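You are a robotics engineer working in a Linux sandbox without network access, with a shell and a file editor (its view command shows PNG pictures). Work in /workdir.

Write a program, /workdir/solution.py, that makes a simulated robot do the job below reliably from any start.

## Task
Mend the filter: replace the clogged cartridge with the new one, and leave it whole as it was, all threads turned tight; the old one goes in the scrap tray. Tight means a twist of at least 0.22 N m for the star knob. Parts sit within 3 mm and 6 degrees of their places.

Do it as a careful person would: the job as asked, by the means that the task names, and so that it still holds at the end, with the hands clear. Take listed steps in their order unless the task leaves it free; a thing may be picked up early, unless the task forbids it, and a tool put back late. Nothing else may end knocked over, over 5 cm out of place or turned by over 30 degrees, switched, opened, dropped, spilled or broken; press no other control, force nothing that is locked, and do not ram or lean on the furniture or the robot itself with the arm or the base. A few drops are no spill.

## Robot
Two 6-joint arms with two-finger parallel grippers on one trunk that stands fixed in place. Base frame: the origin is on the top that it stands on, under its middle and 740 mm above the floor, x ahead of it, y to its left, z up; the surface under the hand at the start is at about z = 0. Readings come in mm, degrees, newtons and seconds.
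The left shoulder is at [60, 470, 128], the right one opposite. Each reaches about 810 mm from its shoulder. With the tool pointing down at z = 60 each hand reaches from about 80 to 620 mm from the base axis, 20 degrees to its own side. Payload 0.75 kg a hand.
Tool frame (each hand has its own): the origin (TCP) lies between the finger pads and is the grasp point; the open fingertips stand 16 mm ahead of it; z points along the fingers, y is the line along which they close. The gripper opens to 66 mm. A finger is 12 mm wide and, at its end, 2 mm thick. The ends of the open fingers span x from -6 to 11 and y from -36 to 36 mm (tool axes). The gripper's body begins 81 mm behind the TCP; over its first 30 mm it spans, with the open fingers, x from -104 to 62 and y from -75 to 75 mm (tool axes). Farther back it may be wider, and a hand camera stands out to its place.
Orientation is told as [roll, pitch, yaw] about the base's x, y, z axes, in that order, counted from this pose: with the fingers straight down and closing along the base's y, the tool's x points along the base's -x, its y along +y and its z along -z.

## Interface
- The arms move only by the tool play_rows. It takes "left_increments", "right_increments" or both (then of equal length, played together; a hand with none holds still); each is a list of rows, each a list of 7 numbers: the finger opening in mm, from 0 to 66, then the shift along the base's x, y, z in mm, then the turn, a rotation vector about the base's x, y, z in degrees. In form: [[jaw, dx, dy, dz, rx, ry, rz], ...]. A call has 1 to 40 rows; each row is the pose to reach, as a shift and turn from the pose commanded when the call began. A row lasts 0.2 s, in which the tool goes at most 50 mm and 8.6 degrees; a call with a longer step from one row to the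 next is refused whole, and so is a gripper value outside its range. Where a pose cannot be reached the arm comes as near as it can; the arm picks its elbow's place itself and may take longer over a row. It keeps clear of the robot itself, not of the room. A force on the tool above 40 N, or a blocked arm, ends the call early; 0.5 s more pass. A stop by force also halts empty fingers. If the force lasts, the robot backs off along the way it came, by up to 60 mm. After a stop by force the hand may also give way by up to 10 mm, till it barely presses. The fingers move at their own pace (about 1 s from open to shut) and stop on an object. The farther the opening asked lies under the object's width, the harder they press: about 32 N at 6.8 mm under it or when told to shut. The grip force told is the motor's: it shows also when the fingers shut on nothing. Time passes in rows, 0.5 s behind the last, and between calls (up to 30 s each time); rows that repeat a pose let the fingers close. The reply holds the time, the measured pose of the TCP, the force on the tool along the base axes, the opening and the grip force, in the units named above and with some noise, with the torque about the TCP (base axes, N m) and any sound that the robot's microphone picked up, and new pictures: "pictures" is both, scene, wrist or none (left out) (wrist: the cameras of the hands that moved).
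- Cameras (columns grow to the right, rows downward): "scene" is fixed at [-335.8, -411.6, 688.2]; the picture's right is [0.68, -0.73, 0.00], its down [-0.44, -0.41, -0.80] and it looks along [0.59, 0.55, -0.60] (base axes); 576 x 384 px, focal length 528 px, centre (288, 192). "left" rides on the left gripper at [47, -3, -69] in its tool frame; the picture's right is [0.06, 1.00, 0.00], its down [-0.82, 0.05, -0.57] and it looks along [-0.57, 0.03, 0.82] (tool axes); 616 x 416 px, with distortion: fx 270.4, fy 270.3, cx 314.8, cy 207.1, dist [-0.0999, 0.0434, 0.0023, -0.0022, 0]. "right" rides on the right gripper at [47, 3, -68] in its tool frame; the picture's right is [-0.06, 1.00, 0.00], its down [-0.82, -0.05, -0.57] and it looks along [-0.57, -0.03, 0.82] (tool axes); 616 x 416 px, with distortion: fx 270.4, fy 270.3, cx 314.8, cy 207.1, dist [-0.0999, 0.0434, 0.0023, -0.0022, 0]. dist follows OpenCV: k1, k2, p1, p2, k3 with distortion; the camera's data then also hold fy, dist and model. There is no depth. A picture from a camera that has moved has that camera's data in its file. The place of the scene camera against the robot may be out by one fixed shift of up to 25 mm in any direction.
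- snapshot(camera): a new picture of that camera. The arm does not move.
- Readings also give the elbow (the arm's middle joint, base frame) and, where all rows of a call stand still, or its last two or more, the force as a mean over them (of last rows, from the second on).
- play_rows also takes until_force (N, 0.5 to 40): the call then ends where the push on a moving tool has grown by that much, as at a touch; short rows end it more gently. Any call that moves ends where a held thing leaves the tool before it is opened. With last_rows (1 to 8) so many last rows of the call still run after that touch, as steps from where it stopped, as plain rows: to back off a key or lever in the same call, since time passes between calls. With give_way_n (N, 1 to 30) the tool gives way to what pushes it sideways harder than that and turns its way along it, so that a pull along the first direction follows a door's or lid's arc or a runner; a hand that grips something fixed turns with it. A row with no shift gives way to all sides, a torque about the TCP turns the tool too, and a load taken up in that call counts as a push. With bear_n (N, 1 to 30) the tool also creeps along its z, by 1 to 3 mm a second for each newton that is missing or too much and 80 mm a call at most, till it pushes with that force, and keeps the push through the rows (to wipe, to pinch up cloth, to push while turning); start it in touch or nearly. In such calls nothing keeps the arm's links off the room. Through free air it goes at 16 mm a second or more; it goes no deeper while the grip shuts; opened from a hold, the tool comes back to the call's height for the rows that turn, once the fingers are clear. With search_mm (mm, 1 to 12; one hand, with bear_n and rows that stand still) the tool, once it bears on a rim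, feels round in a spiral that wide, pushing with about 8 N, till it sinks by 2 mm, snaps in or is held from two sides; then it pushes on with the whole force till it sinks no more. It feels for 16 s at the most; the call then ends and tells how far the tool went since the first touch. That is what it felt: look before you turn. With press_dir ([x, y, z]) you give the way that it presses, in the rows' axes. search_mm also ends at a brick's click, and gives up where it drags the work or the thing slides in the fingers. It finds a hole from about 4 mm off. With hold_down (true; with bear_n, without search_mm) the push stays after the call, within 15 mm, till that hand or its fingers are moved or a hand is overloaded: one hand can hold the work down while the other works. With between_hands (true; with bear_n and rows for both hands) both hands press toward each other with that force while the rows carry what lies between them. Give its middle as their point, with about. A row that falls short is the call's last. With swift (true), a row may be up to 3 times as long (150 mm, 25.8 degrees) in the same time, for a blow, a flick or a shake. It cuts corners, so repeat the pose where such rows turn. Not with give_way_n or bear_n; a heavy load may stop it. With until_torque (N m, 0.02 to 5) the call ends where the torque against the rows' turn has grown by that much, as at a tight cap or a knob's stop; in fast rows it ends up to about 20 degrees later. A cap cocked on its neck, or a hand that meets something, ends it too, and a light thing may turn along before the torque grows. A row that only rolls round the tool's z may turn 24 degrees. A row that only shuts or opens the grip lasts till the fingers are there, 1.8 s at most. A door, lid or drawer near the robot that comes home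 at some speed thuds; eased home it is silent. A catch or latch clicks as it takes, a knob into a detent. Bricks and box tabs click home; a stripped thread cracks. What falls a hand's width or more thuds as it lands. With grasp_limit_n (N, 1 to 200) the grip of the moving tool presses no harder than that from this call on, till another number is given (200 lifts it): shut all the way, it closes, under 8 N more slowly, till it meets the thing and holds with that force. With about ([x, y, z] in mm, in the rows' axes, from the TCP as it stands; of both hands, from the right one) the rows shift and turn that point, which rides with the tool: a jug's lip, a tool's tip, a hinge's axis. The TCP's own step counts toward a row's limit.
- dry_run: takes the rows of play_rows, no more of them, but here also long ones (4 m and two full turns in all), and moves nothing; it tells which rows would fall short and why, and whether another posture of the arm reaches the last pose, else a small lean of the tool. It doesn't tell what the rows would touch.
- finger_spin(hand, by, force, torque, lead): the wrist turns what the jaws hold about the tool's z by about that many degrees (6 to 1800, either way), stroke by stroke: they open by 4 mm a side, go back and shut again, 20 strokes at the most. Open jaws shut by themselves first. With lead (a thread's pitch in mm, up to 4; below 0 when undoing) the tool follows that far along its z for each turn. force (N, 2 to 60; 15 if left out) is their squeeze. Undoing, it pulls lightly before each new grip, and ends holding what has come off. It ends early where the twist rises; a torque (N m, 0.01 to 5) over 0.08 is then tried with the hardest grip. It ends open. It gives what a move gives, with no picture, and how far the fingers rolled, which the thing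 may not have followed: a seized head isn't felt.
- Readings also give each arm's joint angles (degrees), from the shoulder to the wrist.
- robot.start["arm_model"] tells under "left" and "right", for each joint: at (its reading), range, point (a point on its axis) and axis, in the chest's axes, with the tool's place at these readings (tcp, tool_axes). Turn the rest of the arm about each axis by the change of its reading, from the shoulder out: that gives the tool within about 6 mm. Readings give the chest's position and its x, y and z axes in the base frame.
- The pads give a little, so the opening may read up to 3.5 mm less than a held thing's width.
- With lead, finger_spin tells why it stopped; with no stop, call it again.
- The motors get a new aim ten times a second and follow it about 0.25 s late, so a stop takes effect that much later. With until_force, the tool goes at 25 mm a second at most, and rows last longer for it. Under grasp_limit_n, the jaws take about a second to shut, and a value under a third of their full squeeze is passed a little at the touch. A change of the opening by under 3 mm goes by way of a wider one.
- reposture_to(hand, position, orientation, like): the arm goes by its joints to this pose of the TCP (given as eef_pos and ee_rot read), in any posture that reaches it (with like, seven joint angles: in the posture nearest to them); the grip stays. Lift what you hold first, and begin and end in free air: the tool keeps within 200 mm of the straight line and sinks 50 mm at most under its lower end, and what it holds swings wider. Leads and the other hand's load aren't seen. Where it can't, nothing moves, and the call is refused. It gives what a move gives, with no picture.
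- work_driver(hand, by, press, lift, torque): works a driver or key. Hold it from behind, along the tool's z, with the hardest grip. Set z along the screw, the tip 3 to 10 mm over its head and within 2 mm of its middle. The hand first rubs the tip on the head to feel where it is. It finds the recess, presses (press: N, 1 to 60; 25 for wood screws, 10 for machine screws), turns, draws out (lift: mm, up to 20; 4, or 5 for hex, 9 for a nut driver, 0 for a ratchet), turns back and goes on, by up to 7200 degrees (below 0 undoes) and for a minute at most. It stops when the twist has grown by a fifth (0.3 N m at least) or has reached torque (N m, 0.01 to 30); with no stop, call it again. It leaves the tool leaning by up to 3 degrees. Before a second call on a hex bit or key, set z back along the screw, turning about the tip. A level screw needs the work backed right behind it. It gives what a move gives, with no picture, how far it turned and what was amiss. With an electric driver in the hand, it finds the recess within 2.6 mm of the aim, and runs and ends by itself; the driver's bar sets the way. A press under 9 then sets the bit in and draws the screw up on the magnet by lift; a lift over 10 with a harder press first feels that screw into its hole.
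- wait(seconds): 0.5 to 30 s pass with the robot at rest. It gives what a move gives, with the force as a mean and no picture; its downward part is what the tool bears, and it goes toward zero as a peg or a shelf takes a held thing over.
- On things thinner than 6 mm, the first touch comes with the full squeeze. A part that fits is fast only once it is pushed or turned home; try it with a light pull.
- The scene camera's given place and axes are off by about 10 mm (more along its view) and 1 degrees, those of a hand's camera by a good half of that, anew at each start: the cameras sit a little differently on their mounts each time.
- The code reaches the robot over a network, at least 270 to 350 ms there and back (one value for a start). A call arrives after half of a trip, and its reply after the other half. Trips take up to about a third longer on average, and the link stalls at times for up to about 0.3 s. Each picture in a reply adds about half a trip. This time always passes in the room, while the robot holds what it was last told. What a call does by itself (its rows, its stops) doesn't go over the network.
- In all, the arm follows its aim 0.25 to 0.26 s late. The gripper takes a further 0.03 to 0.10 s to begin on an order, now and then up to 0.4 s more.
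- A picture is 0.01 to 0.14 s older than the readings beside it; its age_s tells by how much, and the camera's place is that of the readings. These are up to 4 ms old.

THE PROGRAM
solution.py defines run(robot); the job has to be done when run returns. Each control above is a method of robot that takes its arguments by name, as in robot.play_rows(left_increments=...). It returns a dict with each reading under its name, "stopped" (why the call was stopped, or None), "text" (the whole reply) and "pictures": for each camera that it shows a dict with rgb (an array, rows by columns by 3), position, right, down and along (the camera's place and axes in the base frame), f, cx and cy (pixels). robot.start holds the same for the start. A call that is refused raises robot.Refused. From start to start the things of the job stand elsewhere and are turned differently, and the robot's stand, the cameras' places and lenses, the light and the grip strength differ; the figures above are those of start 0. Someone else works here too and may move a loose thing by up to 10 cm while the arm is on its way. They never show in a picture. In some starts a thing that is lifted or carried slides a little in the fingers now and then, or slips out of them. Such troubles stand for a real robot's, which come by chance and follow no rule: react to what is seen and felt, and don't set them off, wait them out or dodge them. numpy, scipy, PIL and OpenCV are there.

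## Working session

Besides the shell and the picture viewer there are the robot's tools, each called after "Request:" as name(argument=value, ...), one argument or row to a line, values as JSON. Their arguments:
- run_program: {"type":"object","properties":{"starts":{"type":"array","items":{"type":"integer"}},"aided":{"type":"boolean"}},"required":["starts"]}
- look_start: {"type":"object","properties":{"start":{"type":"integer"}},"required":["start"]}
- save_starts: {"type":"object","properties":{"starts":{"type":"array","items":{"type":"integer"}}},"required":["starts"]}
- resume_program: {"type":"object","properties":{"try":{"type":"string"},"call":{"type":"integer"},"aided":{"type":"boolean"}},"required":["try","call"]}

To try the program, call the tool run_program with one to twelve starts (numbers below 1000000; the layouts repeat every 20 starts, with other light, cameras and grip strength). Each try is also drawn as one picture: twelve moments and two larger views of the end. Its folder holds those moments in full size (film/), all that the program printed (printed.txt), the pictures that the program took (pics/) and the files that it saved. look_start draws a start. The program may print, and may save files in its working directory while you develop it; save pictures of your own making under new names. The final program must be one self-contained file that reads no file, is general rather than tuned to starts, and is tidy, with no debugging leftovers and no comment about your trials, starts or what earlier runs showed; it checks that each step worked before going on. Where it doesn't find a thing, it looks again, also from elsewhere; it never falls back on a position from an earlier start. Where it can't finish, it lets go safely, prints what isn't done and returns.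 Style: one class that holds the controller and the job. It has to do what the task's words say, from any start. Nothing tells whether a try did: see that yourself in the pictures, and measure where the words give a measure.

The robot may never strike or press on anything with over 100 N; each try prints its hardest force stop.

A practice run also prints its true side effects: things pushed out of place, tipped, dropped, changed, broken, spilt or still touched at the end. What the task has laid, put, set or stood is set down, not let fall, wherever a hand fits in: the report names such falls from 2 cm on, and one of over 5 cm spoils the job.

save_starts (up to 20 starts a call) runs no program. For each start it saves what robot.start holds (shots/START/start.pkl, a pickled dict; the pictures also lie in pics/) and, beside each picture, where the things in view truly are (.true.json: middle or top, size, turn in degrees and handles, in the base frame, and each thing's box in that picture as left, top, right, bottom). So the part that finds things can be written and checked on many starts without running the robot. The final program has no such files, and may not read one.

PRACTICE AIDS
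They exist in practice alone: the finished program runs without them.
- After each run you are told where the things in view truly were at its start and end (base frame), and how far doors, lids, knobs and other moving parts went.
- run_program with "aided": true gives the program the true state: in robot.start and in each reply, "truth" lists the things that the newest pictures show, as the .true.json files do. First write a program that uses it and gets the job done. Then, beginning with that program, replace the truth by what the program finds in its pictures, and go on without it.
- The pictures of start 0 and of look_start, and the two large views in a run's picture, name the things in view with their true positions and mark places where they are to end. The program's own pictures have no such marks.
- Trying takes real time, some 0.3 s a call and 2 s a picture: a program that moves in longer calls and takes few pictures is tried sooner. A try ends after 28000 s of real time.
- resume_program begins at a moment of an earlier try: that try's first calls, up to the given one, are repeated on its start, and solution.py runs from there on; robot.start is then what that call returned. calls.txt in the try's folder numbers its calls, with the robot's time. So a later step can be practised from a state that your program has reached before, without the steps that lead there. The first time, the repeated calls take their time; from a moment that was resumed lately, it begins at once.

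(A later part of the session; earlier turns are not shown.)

```bash
cd /workdir/dev; cat wrap.py; cat mk.sh; cat drop.py; cat ed.py; cat s2.sh; cat ov.py; ls ../runs | tail -5
```

```text
import pickle, time, traceback, copy
np.set_printoptions(precision=1, suppress=True, linewidth=200)
OUTF = open("out.txt", "w")


def strip(o):
    o = dict(o)
    o["pictures"] = {c: {**p, "rgb": cv2.imencode(".png", p["rgb"])[1]} for c, p in (o.get("pictures") or {}).items()}
    return o


class Tap:
    def __init__(s, robot):
        s.r, s.start, s.Refused = robot, robot.start, robot.Refused
        s.log, s.clock, s.truth = [("start", {}, strip(robot.start))], 0, {}

    def __getattr__(s, name):
        def call(**kw):
            try:
                o = getattr(s.r, name)(**kw)
            except s.Refused as e:
                print("REFUSED", name, e, file=OUTF, flush=True)
                raise
            s.log.append((name, kw, strip(o)))
            s.clock = o.get("clock", s.clock)
            if o.get("stopped") or o.get("heard"):
                print(f"   !! #{len(s.log) - 1} stopped={o.get('stopped')} heard={o.get('heard')}", file=OUTF, flush=True)
            if o.get("pictures"):
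                s.truth = {t["name"]: t for t in o.get("truth") or []}
            return o
        return call


TRUE = {"filter": "oil filter bowl", "knob": "star knob", "tray": "scrap tray", "cover": "filter cover"}


def short(x):
    if callable(x):
        return "fn"
    if isinstance(x, SimpleNamespace):
        return getattr(x, "name", "view")
    if isinstance(x, np.ndarray) and x.shape == (4, 4):
        z = x[:3, 2] * np.sign(x[2, 2])
        return f"{x[:3, 3]}t{np.degrees(z[:2])}b{bearing(x[:, 0]):.0f}"
    if isinstance(x, (tuple, list)):
        return "(" + ",".join(short(y) for y in x[:6]) + ")"
    if isinstance(x, (float, np.floating)):
        return f"{x:.2f}"
    return str(x)


class Dev(FilterRepair):
    depth = 0
    fits = []
    states = []

    def say(self, text):
        print(f"#{len(self.robot.log) - 1:4d} {self.robot.clock:5.0f}s " + "  " * self.depth + text, file=OUTF, flush=True)

    def view_of(self, picture, camera, blanks=()):
        view = super().view_of(picture, camera, blanks)
        view.meta = (len(self.robot.log) - 1, camera, blanks)
        return view

    def feel(self, arm):
        n = self.now
        return (f"{short(self.pose(arm))} F{np.array(n[arm.name + '_contact_force'])} Tz {n[arm.name + '_wrist_torque'][2]:.2f}"
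                f" w {n[arm.name + '_gripper_width']:.1f}")


def traced(name, enter):
    def method(self, *a, **k):
        args = ",".join(short(x) for x in a if short(x) != "view" and not (name in ("best_fit", "learn_errors") and isinstance(x, list)))
        if name == "persist":
            Dev.states.append((len(self.robot.log) - 1, copy.deepcopy({k: v for k, v in vars(self).items() if k not in ("robot", "now")})))
        if enter:
            self.say(f"{name}({args})")
        self.depth += 1
        try:
            r = getattr(FilterRepair, name)(self, *a, **k)
        except Exception as e:
            self.depth -= 1
            self.say(f"{name} RAISED {type(e).__name__} {e}")
            raise
        self.depth -= 1
        if not enter:
            extra = ""
            if name in ("search", "check_hold", "locate_rod"):
                thing = a[1] if name == "search" else a[0].held if name == "check_hold" else BOWL
                t = self.robot.truth.get(TRUE.get(thing.name, thing.name))
                if name == "locate_rod":
                    extra = " " + short(self.where["filter"])
                if t:
                    extra += f"  TRUE {np.array(t.get('centre', t.get('top')))}"
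                if name == "check_hold":
                    extra += f" sc {self.last_score:.2f} hold {short(a[0].hold)} F{np.array(self.now[a[0].name + '_contact_force'])}"
            elif a and hasattr(a[0], "axes") and r is None:
                r = self.feel(a[0])
            self.say(f"{name}({args}) -> {short(r)}{extra}")
        if name in ("search", "best_fit"):
            self.last_score = r[0]
        if name == "search":
            Dev.fits.append((name, a[0].meta, a[1:], k, r, self.robot.truth))
        return r
    setattr(Dev, name, method)


def logged_fit(self, view, thing, guess, *a, **k):
    r = FilterRepair.fit(self, view, thing, guess, *a, **k)
    if traceback.extract_stack(limit=2)[0].name != "<genexpr>":
        self.last_score = r[0]
        Dev.fits.append(("fit", view.meta, (thing, guess, *a), k, r, self.robot.truth))
    return r


def logged_best(self, view, thing, guesses, *a, **k):
    r = FilterRepair.best_fit(self, view, thing, guesses, *a, **k)
    if traceback.extract_stack(limit=2)[0].name != "search":
        self.last_score = r[0]
        Dev.fits.append(("best_fit", view.meta, (thing, guesses, *a), k, r, self.robot.truth))
    return r


Dev.fit, Dev.best_fit = logged_fit, logged_best
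LEAVES = "search check_hold locate_rod learn_errors go align roll set_jaws ease free_spot nudge".split()
ENTER = "survey calibrate map_room find in_filter approach pick_up set_down let_go slip_over_rod unscrew tighten park scrap install recover persist stand_up turn_over".split()
for name_ in LEAVES + ENTER:
    if hasattr(FilterRepair, name_):
        traced(name_, name_ not in LEAVES)


def run(robot):
    tap = Tap(robot)
    try:
        Dev(tap).run()
    except Exception:
        traceback.print_exc(file=OUTF)
        print(traceback.format_exc()[-900:])
    finally:
        OUTF.flush()
        print("clock", tap.clock, "calls", len(tap.log), "cpu", round(time.process_time()))
        pickle.dump(dict(log=tap.log, fits=Dev.fits, states=Dev.states), open("dev.pkl", "wb"))
cat /workdir/dev/main.py /workdir/dev/wrap.py > /workdir/solution.py && cd /tmp && python -c "
import sys; sys.path.insert(0,'/workdir'); sys.dont_write_bytecode=True; import solution"


def experiment(self):
    fitter, helper = self.survey()
    rng = np.random.default_rng(int(abs(self.now["left_joint angles"][0]) * 1000 + abs(fitter.errors[0]) * 1e5))
    for arm, part in ((fitter, KNOB), (fitter, COVER), (helper, OLD), (fitter, NEW)):
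        self.rest(helper if arm is fitter else fitter)
        try:
            self.persist(self.pick_up, arm, part)
        except LookupError:
            continue
        spot = self.free_spot(arm)
        self.carry(arm, spot)
        goal = self.carrying(arm, up(rng.uniform(80, 160)) @ spot)
        self.go(arm, goal @ frame(turn=(*rng.normal(0, 14 if part is not COVER else 28, 2), 0)))
        arm.held = None
        self.set_jaws(arm, OPEN)
        self.go(arm, self.lookout(arm, spot, 60, 300))
        place, t = spot, None
        for back, height, roll, off in ((60, 300, 0, 0), (60, 300, 0, 40), (45, 205, 0, 20), (45, 205, 0, 0), (0, 125, rng.uniform(-90, 90), 0)):
            if height < 200 and (abs(place[1, 3]) > 540 or apart(place, spot) > 90):
                break
            self.travel(arm, self.lookout(arm, frame((*rng.normal(0, off, 2), 0)) @ place, back, height, 0, roll))
            view = self.hand_view(arm)
            t = self.robot.truth.get(TRUE.get(part.name, part.name))
            Dev.fits.append(("sample", view.meta, (part,), {}, (0, place), self.robot.truth))
            if not t:
                self.scene_view()
                t = self.robot.truth.get(TRUE.get(part.name, part.name))
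            if t:
                place = frame((*t["centre"][:2], 0))
        self.where[part.name] = place
        self.rest(arm)
        view = self.scene_view()
        Dev.fits.append(("sample", view.meta, (part,), {}, (0, place), self.robot.truth))
        print(part.name, "moved", round(apart(place, spot)), t and (t["centre"][2], t.get("tilt")), end="; ")


Dev.run = experiment
def sub(*pairs,path='/workdir/dev/main.py'):
    s=open(path).read()
    for a,b in zip(pairs[::2],pairs[1::2]):
        assert s.count(a)==1,(s.count(a),a)
        s=s.replace(a,b)
    open(path,'w').write(s)
def method(name,text,path='/workdir/dev/main.py'):
    import re
    s=open(path).read()
    m=re.search(r'(    @staticmethod\n)?    def %s\(.*?\n(?=\n    (def |@|# ---)|\n\n\S|\Z)'%name,s,re.S); assert m,name
    open(path,'w').write(s[:m.start()]+text.lstrip('\n')+s[m.end()+(0 if text else 1):])
sh show.sh $1 $2 $3 $4 "rest\(|persist|set_jaws|close_on|find\(|nudge|${5:-XXXX}" | sed 's/\(go\|align\)(\([a-z]*\),\(\[[^]]*\]\)[^>]*>/\1 \3/; s/(right,\?/(/; s/(left,\?/(/; s/b-\?[0-9]\+//g; s/ Tz [-0-9.]*\( w .*\)/\1/' | cut -c1-170 | head -${N:-70}
import sys,glob,pickle,importlib
from main import *
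from util import sheet
from PIL import Image
np.set_printoptions(precision=1,suppress=True,linewidth=200)
class Run:
    def __init__(s,run,st='*'):
        s.d=glob.glob(f'/workdir/runs/{run:03d}_start{st}')[0]; D=pickle.load(open(s.d+'/dev.pkl','rb'))
        s.log,s.fits,s.states=D['log'],D['fits'],D['states']
        s.j=FilterRepair(SimpleNamespace(start=s.log[0][2]))
    def pic(s,n):
        c,p=list(s.log[n][2]['pictures'].items())[0]; p=dict(p); p['rgb']=cv2.imdecode(p['rgb'],1); return p
    def view(s,meta):
        if isinstance(meta,int): meta=[f[1] for f in s.fits if f[1][0]==meta][-1]
        p=s.pic(meta[0]); v=s.j.view_of(p,*meta[1:]); v.rgb=p['rgb']; return v
    def at(s,n): return [f for f in s.fits if f[1][0]==n]
COL=[(255,255,0),(0,255,255),(0,255,0),(255,0,255),(255,128,0)]
def overlay(j,v,items,sc=1,crop=None,gamma=0.8):
    im=(255*(v.rgb/255.)**gamma).astype(np.uint8); im[v.clear==0]=im[v.clear==0]*0.7+np.array([0,0,70])
    im=cv2.resize(im,None,fx=sc,fy=sc,interpolation=cv2.INTER_CUBIC)
    for th,pose in items:
        _,looks,px,_=j.expect(v,th,pose)
        for l,u in zip(looks,px): cv2.circle(im,tuple(np.round(((u+.5)*sc-.5)*16).astype(int)),int(12*sc**.5),COL[l],-1,cv2.LINE_AA,4)
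    if crop: im=im[crop[1]*sc:crop[3]*sc,crop[0]*sc:crop[2]*sc]
    return np.ascontiguousarray(im[::-1,::-1] if v.rgb.shape[0]==416 else im)
if __name__=='__main__':
    ims=[];L=[]; import os; os.system('rm -f /tmp/a.png')
    for spec in sys.argv[1:]:
        run,st,ns=spec.split(':'); R=Run(int(run),st)
        for n in map(int,ns.split(',')):
            while not R.log[n][2]['pictures']: n+=1
            F=R.at(n)
            if F: ims.append(overlay(R.j,R.view(n),[(f[2][0],f[4][1]) for f in F])); L.append(f'{st}#{n} '+' '.join(f'{f[2][0].name[:5]} {f[4][0]:.2f}' for f in F))
            else:
                im=R.pic(n)['rgb']; ims.append(np.ascontiguousarray(im[::-1,::-1] if im.shape[0]==416 else im)); L.append(f'{st}#{n}')
    sheet(ims,'/tmp/a.png',min(len(ims),2 if len(ims)==4 else 3),L)
019_start14
019_start22
019_start39
019_start7
019_start9
```

```bash
cd /workdir/dev; sh mk.sh
```

```text
(no output)
```

Request:
run_program(
  starts=[44,45,46,47,48,49,50,51,52,53,54,55],
  aided=true,
)

```text
start 44: the program ran to its end; ended at 813 s after 423 calls; force stops 0; side effects: none; picture: runs/020_start44/film.png
truly, at the start (base frame, mm): new cartridge middle [169.0, 330.0, 45.0], turned -138.0 degrees; filter cover middle [160.0, 50.0, 110.0], turned 90.0 degrees; star knob middle [160.0, 50.0, 157.0], turned 90.0 degrees; oil filter bowl middle [160.0, 50.0, 78.0], turned 90.0 degrees
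truly, at the end (base frame, mm): filter cover middle [159.0, 50.0, 110.0], turned 90.0 degrees; star knob middle [160.0, 50.0, 157.0], turned 169.0 degrees; clogged cartridge middle [55.0, -190.0, 49.0], turned 102.0 degrees; filter scrap top [55.0, -192.0, 4.0], turned 117.0 degrees
Done: take off the knob
Done: take off the cover
Done: put the clogged cartridge in the tray
Done: fit the new cartridge
Done: refit the cover
Done: tighten the knob
clock 813.0 calls 424 cpu 62

start 45: the program ran to its end; ended at 829 s after 430 calls; force stops 0; side effects: none; picture: runs/020_start45/film.png
truly, at the start (base frame, mm): new cartridge middle [234.0, -226.0, 45.0], turned -57.0 degrees; filter cover middle [140.0, -50.0, 110.0], turned -90.0 degrees; star knob middle [140.0, -50.0, 157.0], turned -90.0 degrees; filter scrap top [156.0, 243.0, 4.0], turned -119.0 degrees; oil filter leaflet middle [401.0, -55.0, 133.0], turned -89.0 degrees; oil filter bowl middle [140.0, -50.0, 78.0], turned -90.0 degrees; scrap tray middle [156.0, 243.0, 18.0], turned -119.0 degrees
truly, at the end (base frame, mm): new cartridge middle [141.0, -50.0, 67.0], turned -32.0 degrees; filter cover middle [141.0, -50.0, 110.0], turned -89.0 degrees; star knob middle [140.0, -50.0, 157.0], turned -112.0 degrees; clogged cartridge middle [158.0, 242.0, 49.0], turned -76.0 degrees; filter scrap top [156.0, 243.0, 4.0], turned -119.0 degrees; scrap tray middle [156.0, 243.0, 18.0], turned -119.0 degrees
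Done: take off the knob
Done: take off the cover
Done: put the clogged cartridge in the tray
Done: fit the new cartridge
Done: refit the cover
knob: it is not where it was
Done: tighten the knob
clock 828.8 calls 431 cpu 63

start 46: the program ran to its end; ended at 317 s after 138 calls; force stops 0; side effects: none; picture: runs/020_start46/film.png
truly, at the start (base frame, mm): new cartridge middle [131.0, -239.0, 45.0], turned 119.0 degrees; filter cover middle [240.0, -50.0, 110.0], turned -90.0 degrees; star knob middle [240.0, -50.0, 157.0], turned -90.0 degrees; filter scrap top [263.0, 239.0, 4.0], turned -58.0 degrees; oil filter leaflet middle [453.0, -126.0, 133.0], turned -88.0 degrees; oil filter bowl middle [240.0, -50.0, 78.0], turned -90.0 degrees; scrap tray middle [263.0, 239.0, 18.0], turned -58.0 degrees
truly, at the end (base frame, mm): new cartridge middle [131.0, -239.0, 45.0], turned 119.0 degrees; filter cover middle [240.0, -50.0, 110.0], turned -90.0 degrees; star knob middle [201.0, -419.0, 17.0], turned 5.0 degrees; filter scrap top [263.0, 239.0, 4.0], turned -58.0 degrees; scrap tray middle [263.0, 239.0, 18.0], turned -58.0 degrees; oil filter leaflet middle [453.0, -126.0, 133.0], turned -88.0 degrees
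knob: the right arm was stopped: stopped in row 9 (right hand): the held thing left the tool; the commanded pose is now the measured one
Stopped: it found no way there; nothing moved. Not done: take off the knob, take off the cover, put the clogged cartridge in the tray, fit the new cartridge, refit the cover, tighten the knob.
clock 317.0 calls 138 cpu 31

start 47: the program ran to its end; ended at 778 s after 408 calls; force stops 0; side effects: none; picture: runs/020_start47/film.png
truly, at the start (base frame, mm): new cartridge middle [112.0, -260.0, 45.0], turned 172.0 degrees; filter cover middle [140.0, -50.0, 110.0], turned -90.0 degrees; star knob middle [140.0, -50.0, 157.0], turned -90.0 degrees; filter scrap top [80.0, 237.0, 4.0], turned -84.0 degrees; oil filter leaflet middle [377.0, 8.0, 133.0], turned -72.0 degrees; oil filter bowl middle [140.0, -50.0, 78.0], turned -90.0 degrees
truly, at the end (base frame, mm): new cartridge middle [141.0, -51.0, 67.0], turned 174.0 degrees; filter cover middle [141.0, -50.0, 110.0], turned -86.0 degrees; star knob middle [140.0, -50.0, 157.0], turned 10.0 degrees; clogged cartridge middle [80.0, 239.0, 49.0], turned -94.0 degrees; filter scrap top [80.0, 237.0, 4.0], turned -84.0 degrees; scrap tray middle [80.0, 237.0, 18.0], turned -84.0 degrees
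Done: take off the knob
Done: take off the cover
Done: put the clogged cartridge in the tray
Done: fit the new cartridge
Done: refit the cover
Done: tighten the knob
clock 778.4 calls 409 cpu 63

start 48: the program ran to its end; ended at 825 s after 422 calls; force stops 0; side effects: none; picture: runs/020_start48/film.png
truly, at the start (base frame, mm): new cartridge middle [164.0, -265.0, 45.0], turned 50.0 degrees; filter cover middle [190.0, 0.0, 110.0], turned -90.0 degrees; star knob middle [190.0, 0.0, 157.0], turned -90.0 degrees; filter scrap top [304.0, 263.0, 4.0], turned -97.0 degrees; oil filter leaflet middle [427.0, -94.0, 133.0], turned -105.0 degrees; oil filter bowl middle [190.0, 0.0, 78.0], turned -90.0 degrees; scrap tray middle [304.0, 263.0, 18.0], turned -97.0 degrees
truly, at the end (base frame, mm): filter cover middle [190.0, -1.0, 110.0], turned -75.0 degrees; star knob middle [190.0, 0.0, 157.0], turned 3.0 degrees; clogged cartridge middle [307.0, 260.0, 49.0], turned -56.0 degrees; filter scrap top [304.0, 263.0, 4.0], turned -97.0 degrees; scrap tray middle [304.0, 263.0, 18.0], turned -97.0 degrees
Done: take off the knob
Done: take off the cover
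Done: put the clogged cartridge in the tray
Done: fit the new cartridge
cover: it is not where it was
Done: refit the cover
Done: tighten the knob
clock 824.9 calls 423 cpu 65

start 49: the program ran to its end; ended at 840 s after 435 calls; force stops 0; side effects: none; picture: runs/020_start49/film.png
truly, at the start (base frame, mm): new cartridge middle [164.0, -233.0, 45.0], turned 30.0 degrees; filter cover middle [140.0, -50.0, 110.0], turned -90.0 degrees; star knob middle [140.0, -50.0, 157.0], turned -90.0 degrees; filter scrap top [223.0, 219.0, 4.0], turned -55.0 degrees; oil filter leaflet middle [408.0, -130.0, 133.0], turned -88.0 degrees; oil filter bowl middle [140.0, -50.0, 78.0], turned -90.0 degrees; scrap tray middle [223.0, 219.0, 18.0], turned -55.0 degrees
truly, at the end (base frame, mm): filter cover middle [142.0, -51.0, 110.0], turned -88.0 degrees; star knob middle [141.0, -51.0, 157.0], turned -119.0 degrees; clogged cartridge middle [224.0, 215.0, 49.0], turned -71.0 degrees; filter scrap top [223.0, 219.0, 4.0], turned -55.0 degrees; scrap tray middle [223.0, 219.0, 18.0], turned -55.0 degrees; oil filter leaflet middle [408.0, -130.0, 133.0], turned -88.0 degrees
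Done: take off the knob
Done: take off the cover
Done: put the clogged cartridge in the tray
Done: fit the new cartridge
Done: refit the cover
Done: tighten the knob
clock 839.5 calls 436 cpu 67

start 50: the program ran to its end; ended at 832 s after 414 calls; force stops 0; side effects: none; picture: runs/020_start50/film.png
truly, at the start (base frame, mm): new cartridge middle [40.0, -190.0, 45.0], turned -106.0 degrees; filter cover middle [240.0, -50.0, 110.0], turned -90.0 degrees; star knob middle [240.0, -50.0, 157.0], turned -90.0 degrees; filter scrap top [236.0, 202.0, 4.0], turned -125.0 degrees; oil filter leaflet middle [523.0, -164.0, 133.0], turned -103.0 degrees; oil filter bowl middle [240.0, -50.0, 78.0], turned -90.0 degrees; scrap tray middle [236.0, 202.0, 18.0], turned -125.0 degrees
truly, at the end (base frame, mm): filter cover middle [241.0, -50.0, 110.0], turned -91.0 degrees; star knob middle [240.0, -51.0, 157.0], turned -4.0 degrees; clogged cartridge middle [238.0, 200.0, 49.0], turned -74.0 degrees; filter scrap top [236.0, 202.0, 4.0], turned -125.0 degrees; scrap tray middle [236.0, 202.0, 18.0], turned -125.0 degrees; oil filter leaflet middle [523.0, -164.0, 133.0], turned -103.0 degrees
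Done: take off the knob
Done: take off the cover
Done: put the clogged cartridge in the tray
Done: fit the new cartridge
Done: refit the cover
Done: tighten the knob
clock 831.5 calls 415 cpu 60

start 51: the program ran to its end; ended at 847 s after 424 calls; force stops 0; side effects: none; picture: runs/020_start51/film.png
truly, at the start (base frame, mm): new cartridge middle [266.0, -264.0, 45.0], turned -136.0 degrees; filter cover middle [190.0, 0.0, 110.0], turned -90.0 degrees; star knob middle [190.0, 0.0, 157.0], turned -90.0 degrees; filter scrap top [275.0, 281.0, 4.0], turned -120.0 degrees; oil filter leaflet middle [472.0, -90.0, 133.0], turned -83.0 degrees; oil filter bowl middle [190.0, 0.0, 78.0], turned -90.0 degrees; scrap tray middle [275.0, 281.0, 18.0], turned -120.0 degrees
truly, at the end (base frame, mm): new cartridge middle [190.0, 1.0, 67.0], turned -107.0 degrees; filter cover middle [191.0, 0.0, 110.0], turned -90.0 degrees; star knob middle [190.0, 0.0, 157.0], turned 5.0 degrees; clogged cartridge middle [275.0, 281.0, 49.0], turned -57.0 degrees; scrap tray middle [275.0, 281.0, 18.0], turned -120.0 degrees
Done: take off the knob
Done: take off the cover
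Done: put the clogged cartridge in the tray
Done: fit the new cartridge
Done: refit the cover
Done: tighten the knob
clock 847.3 calls 425 cpu 62

start 52: the program ran to its end; ended at 649 s after 311 calls; force stops 0; side effects: none; picture: runs/020_start52/film.png
truly, at the start (base frame, mm): new cartridge middle [215.0, 212.0, 45.0], turned -91.0 degrees; filter cover middle [160.0, 50.0, 110.0], turned 90.0 degrees; star knob middle [160.0, 50.0, 157.0], turned 90.0 degrees; filter scrap top [129.0, -209.0, 4.0], turned 100.0 degrees; oil filter bowl middle [160.0, 50.0, 78.0], turned 90.0 degrees; scrap tray middle [129.0, -209.0, 18.0], turned 100.0 degrees
truly, at the end (base frame, mm): new cartridge middle [159.0, 49.0, 67.0], turned -112.0 degrees; filter cover middle [214.0, 177.0, 40.0], turned 108.0 degrees; star knob middle [327.0, 379.0, 15.0], turned -109.0 degrees; clogged cartridge middle [125.0, -214.0, 49.0], turned 87.0 degrees; filter scrap top [129.0, -209.0, 4.0], turned 100.0 degrees; scrap tray middle [129.0, -209.0, 18.0], turned 100.0 degrees
Done: take off the knob
Done: take off the cover
Done: put the clogged cartridge in the tray
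Done: fit the new cartridge
cover: it is not where it was
cover: the left arm was stopped: stopped in row 13 (left hand): the held thing left the tool; the commanded pose is now the measured one
cover: the left arm was stopped: stopped in row 18 (left hand): the held thing left the tool; the commanded pose is now the measured one
cover: the left arm was stopped: stopped in row 6 (left hand): the held thing left the tool; the commanded pose is now the measured one
cover: it is not where it was
cover: it is not where it was
Stopped: the cover went wrong time and again. Not done: refit the cover, tighten the knob.
clock 648.9 calls 312 cpu 59

start 53: the program ran to its end; ended at 831 s after 415 calls; force stops 0; side effects: none; picture: runs/020_start53/film.png
truly, at the start (base frame, mm): new cartridge middle [253.0, -222.0, 45.0], turned -154.0 degrees; filter cover middle [140.0, -50.0, 110.0], turned -90.0 degrees; star knob middle [140.0, -50.0, 157.0], turned -90.0 degrees; filter scrap top [232.0, 199.0, 4.0], turned -115.0 degrees; oil filter leaflet middle [461.0, -61.0, 133.0], turned -93.0 degrees; scrap tray middle [232.0, 199.0, 18.0], turned -115.0 degrees; oil filter bowl middle [140.0, -50.0, 78.0], turned -90.0 degrees
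truly, at the end (base frame, mm): new cartridge middle [141.0, -50.0, 67.0], turned -127.0 degrees; filter cover middle [140.0, -50.0, 110.0], turned -89.0 degrees; star knob middle [140.0, -50.0, 157.0], turned -99.0 degrees; clogged cartridge middle [234.0, 195.0, 49.0], turned -68.0 degrees; filter scrap top [232.0, 199.0, 4.0], turned -115.0 degrees; scrap tray middle [232.0, 199.0, 18.0], turned -115.0 degrees
Done: take off the knob
Done: take off the cover
Done: put the clogged cartridge in the tray
Done: fit the new cartridge
Done: refit the cover
Done: tighten the knob
clock 830.4 calls 416 cpu 61

start 54: the program ran to its end; ended at 862 s after 420 calls; force stops 0; side effects: none; picture: runs/020_start54/film.png
truly, at the start (base frame, mm): new cartridge middle [263.0, 308.0, 45.0], turned 31.0 degrees; filter cover middle [160.0, 100.0, 110.0], turned 90.0 degrees; star knob middle [160.0, 100.0, 157.0], turned 90.0 degrees; filter scrap top [66.0, -181.0, 4.0], turned 76.0 degrees
truly, at the end (base frame, mm): filter cover middle [161.0, 100.0, 110.0], turned 87.0 degrees; star knob middle [160.0, 100.0, 157.0], turned 169.0 degrees; clogged cartridge middle [66.0, -184.0, 49.0], turned 104.0 degrees; filter scrap top [66.0, -181.0, 4.0], turned 76.0 degrees
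Done: take off the knob
Done: take off the cover
Done: put the clogged cartridge in the tray
Done: fit the new cartridge
cover: the left arm was stopped: stopped in row 8 (left hand): the held thing left the tool; the commanded pose is now the measured one
cover: it is not where it was
Done: refit the cover
Done: tighten the knob
clock 861.6 calls 421 cpu 69

start 55: the program ran to its end; ended at 800 s after 409 calls; force stops 0; side effects: none; picture: runs/020_start55/film.png
truly, at the start (base frame, mm): new cartridge middle [177.0, -277.0, 45.0], turned 39.0 degrees; filter cover middle [190.0, 0.0, 110.0], turned -90.0 degrees; star knob middle [190.0, 0.0, 157.0], turned -90.0 degrees; filter scrap top [305.0, 249.0, 4.0], turned -91.0 degrees; oil filter leaflet middle [465.0, -84.0, 133.0], turned -83.0 degrees; oil filter bowl middle [190.0, 0.0, 78.0], turned -90.0 degrees; scrap tray middle [305.0, 249.0, 18.0], turned -91.0 degrees
truly, at the end (base frame, mm): filter cover middle [190.0, -1.0, 110.0], turned -90.0 degrees; star knob middle [190.0, 0.0, 157.0], turned 17.0 degrees; clogged cartridge middle [307.0, 247.0, 49.0], turned -58.0 degrees; filter scrap top [305.0, 249.0, 4.0], turned -91.0 degrees; scrap tray middle [305.0, 249.0, 18.0], turned -91.0 degrees
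Done: take off the knob
Done: take off the cover
Done: put the clogged cartridge in the tray
Done: fit the new cartridge
Done: refit the cover
Done: tighten the knob
clock 799.5 calls 410 cpu 60
```

```bash
cd /workdir/dev; grep -n "stopped=\|RAISED\|REFUSED" ../runs/020_start46/out.txt | head -20; tail -75 ../runs/020_start46/out.txt | cut -c1-210
```

```text
137:   !! #105 stopped=stopped in row 9 (right hand): the held thing left the tool; the commanded pose is now the measured one heard=thud, thud
138:# 106   250s     go RAISED RuntimeError the right arm was stopped: stopped in row 9 (right hand): the held thing left the tool; the commanded pose is now the measured one
139:# 106   250s   park RAISED RuntimeError the right arm was stopped: stopped in row 9 (right hand): the held thing left the tool; the commanded pose is now the measured one
167:REFUSED reposture_to it found no way there; nothing moved
168:# 129   299s         go RAISED Refused it found no way there; nothing moved
169:# 129   299s       approach RAISED Refused it found no way there; nothing moved
170:# 129   299s     pick_up RAISED Refused it found no way there; nothing moved
171:# 129   299s   park RAISED Refused it found no way there; nothing moved
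172:# 129   299s persist RAISED Refused it found no way there; nothing moved
#  80   194s         align(right,[244.  -51.3 173.8]t[-0.  0.]b117) -> [244.3 -50.8 173.4]t[-0.1  0. ]b117 F[-2.4 -4.7 -1.1] Tz 0.01 w 56.1
#  81   196s         set_jaws(right,0) -> [243.5 -50.7 173.6]t[0.  0.1]b117 F[-2.5 -4.9 -0.7] Tz 0.02 w 37.0
#  82   199s         roll(right,240) -> [244.9 -51.3 174. ]t[0.  0.4]b-3 F[-3.9 -7.1  0.2] Tz -0.07 w 37.0
#  83   200s         set_jaws(right,56) -> [244.6 -50.6 173.9]t[0.2 0.1]b-3 F[-1.6 -4.1 -1.2] Tz 0.00 w 56.1
#  84   203s         roll(right,-240) -> [245.2 -48.9 173.6]t[0.2 0. ]b117 F[0.4 0.3 1.5] Tz 0.02 w 56.1
#  85   203s         search(knob,[244.  -51.3 146.8]t[ 0.1 -0.1]b57,10) -> (0.74,[244.  -51.1 147.5]t[ 0.1 -0.1]b56)  TRUE [240. -50. 163.]
#  86   205s           nudge(right,[244.  -51.1 174.5]t[-0.  0.]b116) -> [244.1 -51.7 173.5]t[0.5 0.8]b117 F[-1.5 -2.3 -1. ] Tz 0.00 w 56.1
#  86   205s         align(right,[244.  -51.1 174.5]t[-0.  0.]b116) -> [244.1 -51.7 173.5]t[0.5 0.8]b117 F[-1.5 -2.3 -1. ] Tz 0.00 w 56.1
#  87   207s         set_jaws(right,0) -> [244.4 -52.  173.5]t[0.5 0.8]b117 F[0.3 2.5 3. ] Tz 0.00 w 37.0
#  88   210s         roll(right,240) -> [243.4 -51.3 173.8]t[0.4 0.7]b-3 F[-1.6 -1.3 -0.7] Tz -0.01 w 37.0
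#  89   212s         set_jaws(right,56) -> [243.3 -51.8 173.7]t[0.5 0.9]b-3 F[-0.9 -2.4 -0.6] Tz 0.00 w 56.1
#  90   215s         roll(right,-240) -> [243.6 -52.1 174. ]t[0.5 1. ]b117 F[-0.5  0.9  1.4] Tz -0.02 w 56.1
#  91   215s         search(knob,[244.  -51.1 147.5]t[ 0.1 -0.1]b56,10) -> (0.76,[243.8 -51.7 148.5]t[ 0.1 -0.1]b56)  TRUE [240. -50. 164.]
#  91   215s         align(right,[243.8 -51.7 175.5]t[-0.  0.]b116) -> [243.6 -52.1 174. ]t[0.5 1. ]b117 F[-0.5  0.9  1.4] Tz -0.02 w 56.1
#  92   218s         set_jaws(right,0) -> [244.1 -51.8 173.8]t[0.5 0.8]b117 F[-0.9 -2.2 -1.1] Tz 0.00 w 37.0
#  93   220s         roll(right,240) -> [243.6 -51.2 174.2]t[0.5 0.7]b-4 F[-0.8 -0.3  3.2] Tz -0.01 w 37.0
#  94   222s         set_jaws(right,56) -> [243.7 -51.4 174.2]t[0.5 0.7]b-3 F[-0.9 -0.4  0.5] Tz -0.01 w 56.1
#  95   225s         roll(right,-240) -> [243.5 -51.5 173.9]t[0.6 0.8]b117 F[-0.9 -1.5  0.2] Tz -0.02 w 56.1
#  96   225s         search(knob,[243.8 -51.7 148.5]t[ 0.1 -0.1]b56,10) -> (0.74,[243.8 -51.3 149.1]t[ 0.1 -0.1]b-4)  TRUE [240. -50. 164.]
#  96   225s         align(right,[243.8 -51.3 176.1]t[-0.  0.]b116) -> [243.5 -51.5 173.9]t[0.6 0.8]b117 F[-0.9 -1.5  0.2] Tz -0.02 w 56.1
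#  97   228s         set_jaws(right,0) -> [243.8 -51.  173.8]t[0.5 0.6]b117 F[1.  0.3 1.7] Tz 0.01 w 37.0
#  98   231s         roll(right,240) -> [244.5 -51.3 174.1]t[0.4 0.6]b-4 F[-0.4 -0.3  0.6] Tz 0.00 w 37.0
#  99   233s         go(right,[244.5 -51.3 179.1]t[0.4 0.6]b-4) -> [244.6 -50.5 179.9]t[0.5 0.5]b-3 F[-2.4 -3.1 -2.7] Tz 0.02 w 37.0
# 100   235s       go(right,[244.6 -50.5 192.7]t[0.5 0.5]b-3) -> [244.8 -49.8 195.1]t[0.3 0.3]b-4 F[-1.3 -1.4 -1.5] Tz 0.00 w 37.0
# 101   235s       check_hold(right) -> [244.  -50.1 170. ]t[0.6 1. ]b176  TRUE [241. -48. 186.] sc 0.63 hold [-0.7  0.2 25.1]t[-0.2  0.7]b-179 F[-1.3 -1.4 -1.5]
# 102   235s       search(new cartridge,[ 134.5 -239.3    0. ]t[-0.1  0.2]b-6,125) -> (0.66,[ 134.  -238.1   -0.5]t[-0.3 -0.2]b1)  TRUE [ 131. -239.   45.]
# 102   235s     free_spot(right) -> [ 262. -454.    0.]t[0. 0.]b0
# 103   243s     go(right,[243.6 -50.6 203.1]t[-0.6  0.5]b-114) -> [244.9 -50.3 206.1]t[-0.7  0.3]b-114 F[-1.  -1.1 -3.2] Tz -0.02 w 37.0
# 104   246s     go(right,[ 249.5 -185.2  203.1]t[-0.5  0.5]b-124) -> [ 248.1 -184.   202.8]t[-0.4  0.5]b-124 F[2.7 4.7 1.3] Tz -0.03 w 37.0
   !! #105 stopped=stopped in row 9 (right hand): the held thing left the tool; the commanded pose is now the measured one heard=thud, thud
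# 106   250s     go RAISED RuntimeError the right arm was stopped: stopped in row 9 (right hand): the held thing left the tool; the commanded pose is now the measured one
# 106   250s   park RAISED RuntimeError the right arm was stopped: stopped in row 9 (right hand): the held thing left the tool; the commanded pose is now the measured one
# 106   250s   recover(right)
# 107   251s     ease(right) -> [ 248.2 -195.8   74.7]t[-0.3  0.7]b-125 F[-1.  -0.5 -0.7] Tz -0.01 w 0.0
# 108   253s     set_jaws(right,66) -> [ 248.5 -195.9   74.9]t[-0.3  0.7]b-124 F[-1.4 -1.1 -0.9] Tz 0.01 w 65.5
# 109   258s     go(right,[ 248.5 -195.9  205. ]t[-0.3  0.7]b-124) -> [ 248.1 -195.2  205.7]t[-0.4  0.4]b-124 F[-0.5  0.2 -2.6] Tz -0.01 w 65.5
# 109   258s   park(right,knob)
# 109   258s     pick_up(right,knob)
# 109   258s       find(right,knob)
# 110   260s         go(right,[ 222.7 -232.9  205. ]t[-0. -0.]b-124) -> [ 221.9 -232.1  204.5]t[-0.1  0.1]b-124 F[2.5 3.8 1.3] Tz -0.01 w 65.5
# 111   260s         search(knob,[ 248.2 -195.8    0. ]t[-0.3  0.7]b-125,120) -> (0.08,[ 371.9 -192.     0. ]t[0. 0.]b30)  TRUE [ 201. -419.   17.]
# 112   260s         search(knob,[ 190. -260.    0.]t[0. 0.]b0,400) -> (0.46,[ 199.9 -415.    -0.2]t[-0. -0.]b-8)  TRUE [ 201. -419.   17.]
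# 113   266s         go(right,[ 221.9 -232.1  250. ]t[-0.1  0.1]b-124) -> [ 221.9 -231.1  250.9]t[ 0.  -0.3]b-124 F[-0.1 -0.1 -2.9] Tz 0.01 w 65.5
# 114   269s         go(right,[ 218.2 -407.8  300. ]t[-0. -0.]b-159) -> [ 218.  -408.4  301.5]t[-0.4  0.1]b-158 F[ 0.5  0.4 -3.2] Tz 0.01 w 65.5
# 115   269s         search(knob,[ 199.9 -415.     0. ]t[-0. -0.]b-8,200) -> (0.31,[ 196.9 -416.2   -1.5]t[-0. -0.]b37)  TRUE [ 201. -419.   17.]
# 116   272s         go(right,[ 218.2 -407.8  205. ]t[-0. -0.]b-159) -> [ 217.5 -407.3  205.8]t[-0.2 -0.2]b-159 F[-0.1  0.6  2.5] Tz -0.03 w 65.5
# 117   272s         search(knob,[ 196.9 -416.2    0. ]t[-0. -0.]b37,120) -> (0.30,[ 196.7 -419.2   -2.4]t[0. 0.]b52)  TRUE [ 201. -419.   17.]
# 118   275s         go(right,[ 217.5 -407.3  250. ]t[-0.2 -0.2]b-159) -> [ 218.2 -407.7  251.6]t[-0.4 -0.5]b-159 F[-1.9 -0.1 -3. ] Tz 0.04 w 65.5
# 119   279s         go(right,[ 169.4 -169.3  300. ]t[-0. -0.]b-110) -> [ 170.  -169.5  301.1]t[-0.2 -0. ]b-110 F[-1.3 -3.4 -2.4] Tz 0.00 w 65.5
# 120   279s         search(knob,[ 190.  -112.9    0. ]t[0. 0.]b70,200) -> (0.08,[245.  -86.9  -0.1]t[-0.  0.]b39)  TRUE [ 201. -419.   17.]
# 121   283s         go(right,[ 118.1 -310.3  300. ]t[-0. -0.]b-110) -> [ 117.8 -309.9  300.5]t[0.1 0.3]b-110 F[0.  2.6 1.9] Tz -0.02 w 65.5
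# 122   283s         search(knob,[ 138.7 -253.9    0. ]t[0. 0.]b70,200) -> (0.25,[ 196.2 -420.1    0.2]t[-0.  0.]b52)  TRUE [ 201. -419.   17.]
# 123   288s         go(right,[ 322.1 -286.5  300. ]t[-0. -0.]b-145) -> [ 321.7 -285.4  301.6]t[-0. -0.]b-145 F[-3.3 -1.9 -3.5] Tz 0.02 w 65.5
# 124   288s         search(knob,[ 371.3 -252.     0. ]t[0. 0.]b35,200) -> (0.10,[467.3 -85.4  -0.2]t[-0.  0.]b-7)  TRUE [ 201. -419.   17.]
# 125   292s         go(right,[ 207.2 -385.   300. ]t[-0. -0.]b-150) -> [ 206.5 -385.   300.4]t[-0. -0.]b-150 F[1.8 1.5 1.5] Tz -0.03 w 65.5
# 126   292s         search(knob,[ 259.2 -355.     0. ]t[0. 0.]b30,200) -> (0.30,[ 196.5 -418.8   -1.5]t[-0. -0.]b50)  TRUE [ 201. -419.   17.]
# 127   296s         go(right,[ 219.2 -410.3  205. ]t[-0. -0.]b-159) -> [ 219.9 -410.3  205.6]t[ 0.  -0.1]b-160 F[1.2 0.9 2.4] Tz 0.02 w 65.5
# 128   296s         search(knob,[ 196.5 -418.8    0. ]t[-0. -0.]b50,120) -> (0.30,[ 197.  -419.    -1.9]t[-0. -0.]b49)  TRUE [ 201. -419.   17.]
# 128   296s       approach(right,knob)
REFUSED reposture_to it found no way there; nothing moved
# 129   299s         go RAISED Refused it found no way there; nothing moved
# 129   299s       approach RAISED Refused it found no way there; nothing moved
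# 129   299s     pick_up RAISED Refused it found no way there; nothing moved
# 129   299s   park RAISED Refused it found no way there; nothing moved
# 129   299s persist RAISED Refused it found no way there; nothing moved
# 129   299s recover(left)
# 130   301s   ease(left) -> [281.8 469.  292.7]t[-0.5  0.1]b180 F[ 0.4  0.1 -0.3] Tz -0.04 w 65.9
# 131   302s   set_jaws(left,66) -> [281.9 469.  292.8]t[-0.5 -0. ]b180 F[ 1.   1.3 -0.1] Tz 0.00 w 65.9
# 132   304s   go(left,[281.9 469.  292.8]t[-0.5 -0. ]b180) -> [281.9 469.  292.9]t[-0.5 -0. ]b180 F[ 0.2  0.  -0.2] Tz 0.01 w 65.9
# 132   304s recover(right)
# 133   305s   ease(right) -> [ 198.4 -418.6   64.6]t[-0.2  0.3]b-131 F[ 0.9  0.  -0.9] Tz -0.03 w 65.5
# 134   306s   set_jaws(right,66) -> [ 198.5 -418.6   64.7]t[-0.2  0.3]b-131 F[ 1.7  0.2 -1.4] Tz -0.03 w 65.5
# 135   311s   go(right,[ 198.5 -418.6  205. ]t[-0.2  0.3]b-131) -> [ 199.  -418.2  206.3]t[-0.7  0.1]b-131 F[-0.4  0.5 -4.1] Tz 0.00 w 65.5
# 136   313s go(right,[ 199.  -418.2  250. ]t[-0.7  0.1]b-131) -> [ 199.7 -417.4  251.3]t[-1.1 -0.3]b-130 F[-1.1 -1.  -2.2] Tz 0.00 w 65.5
# 137   317s go(right,[ 280. -470.  290.]t[-0. -0.]b180) -> [ 280.  -469.2  291. ]t[-0.5  0.2]b-180 F[-3.1  0.  -3.5] Tz 0.04 w 65.5
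```

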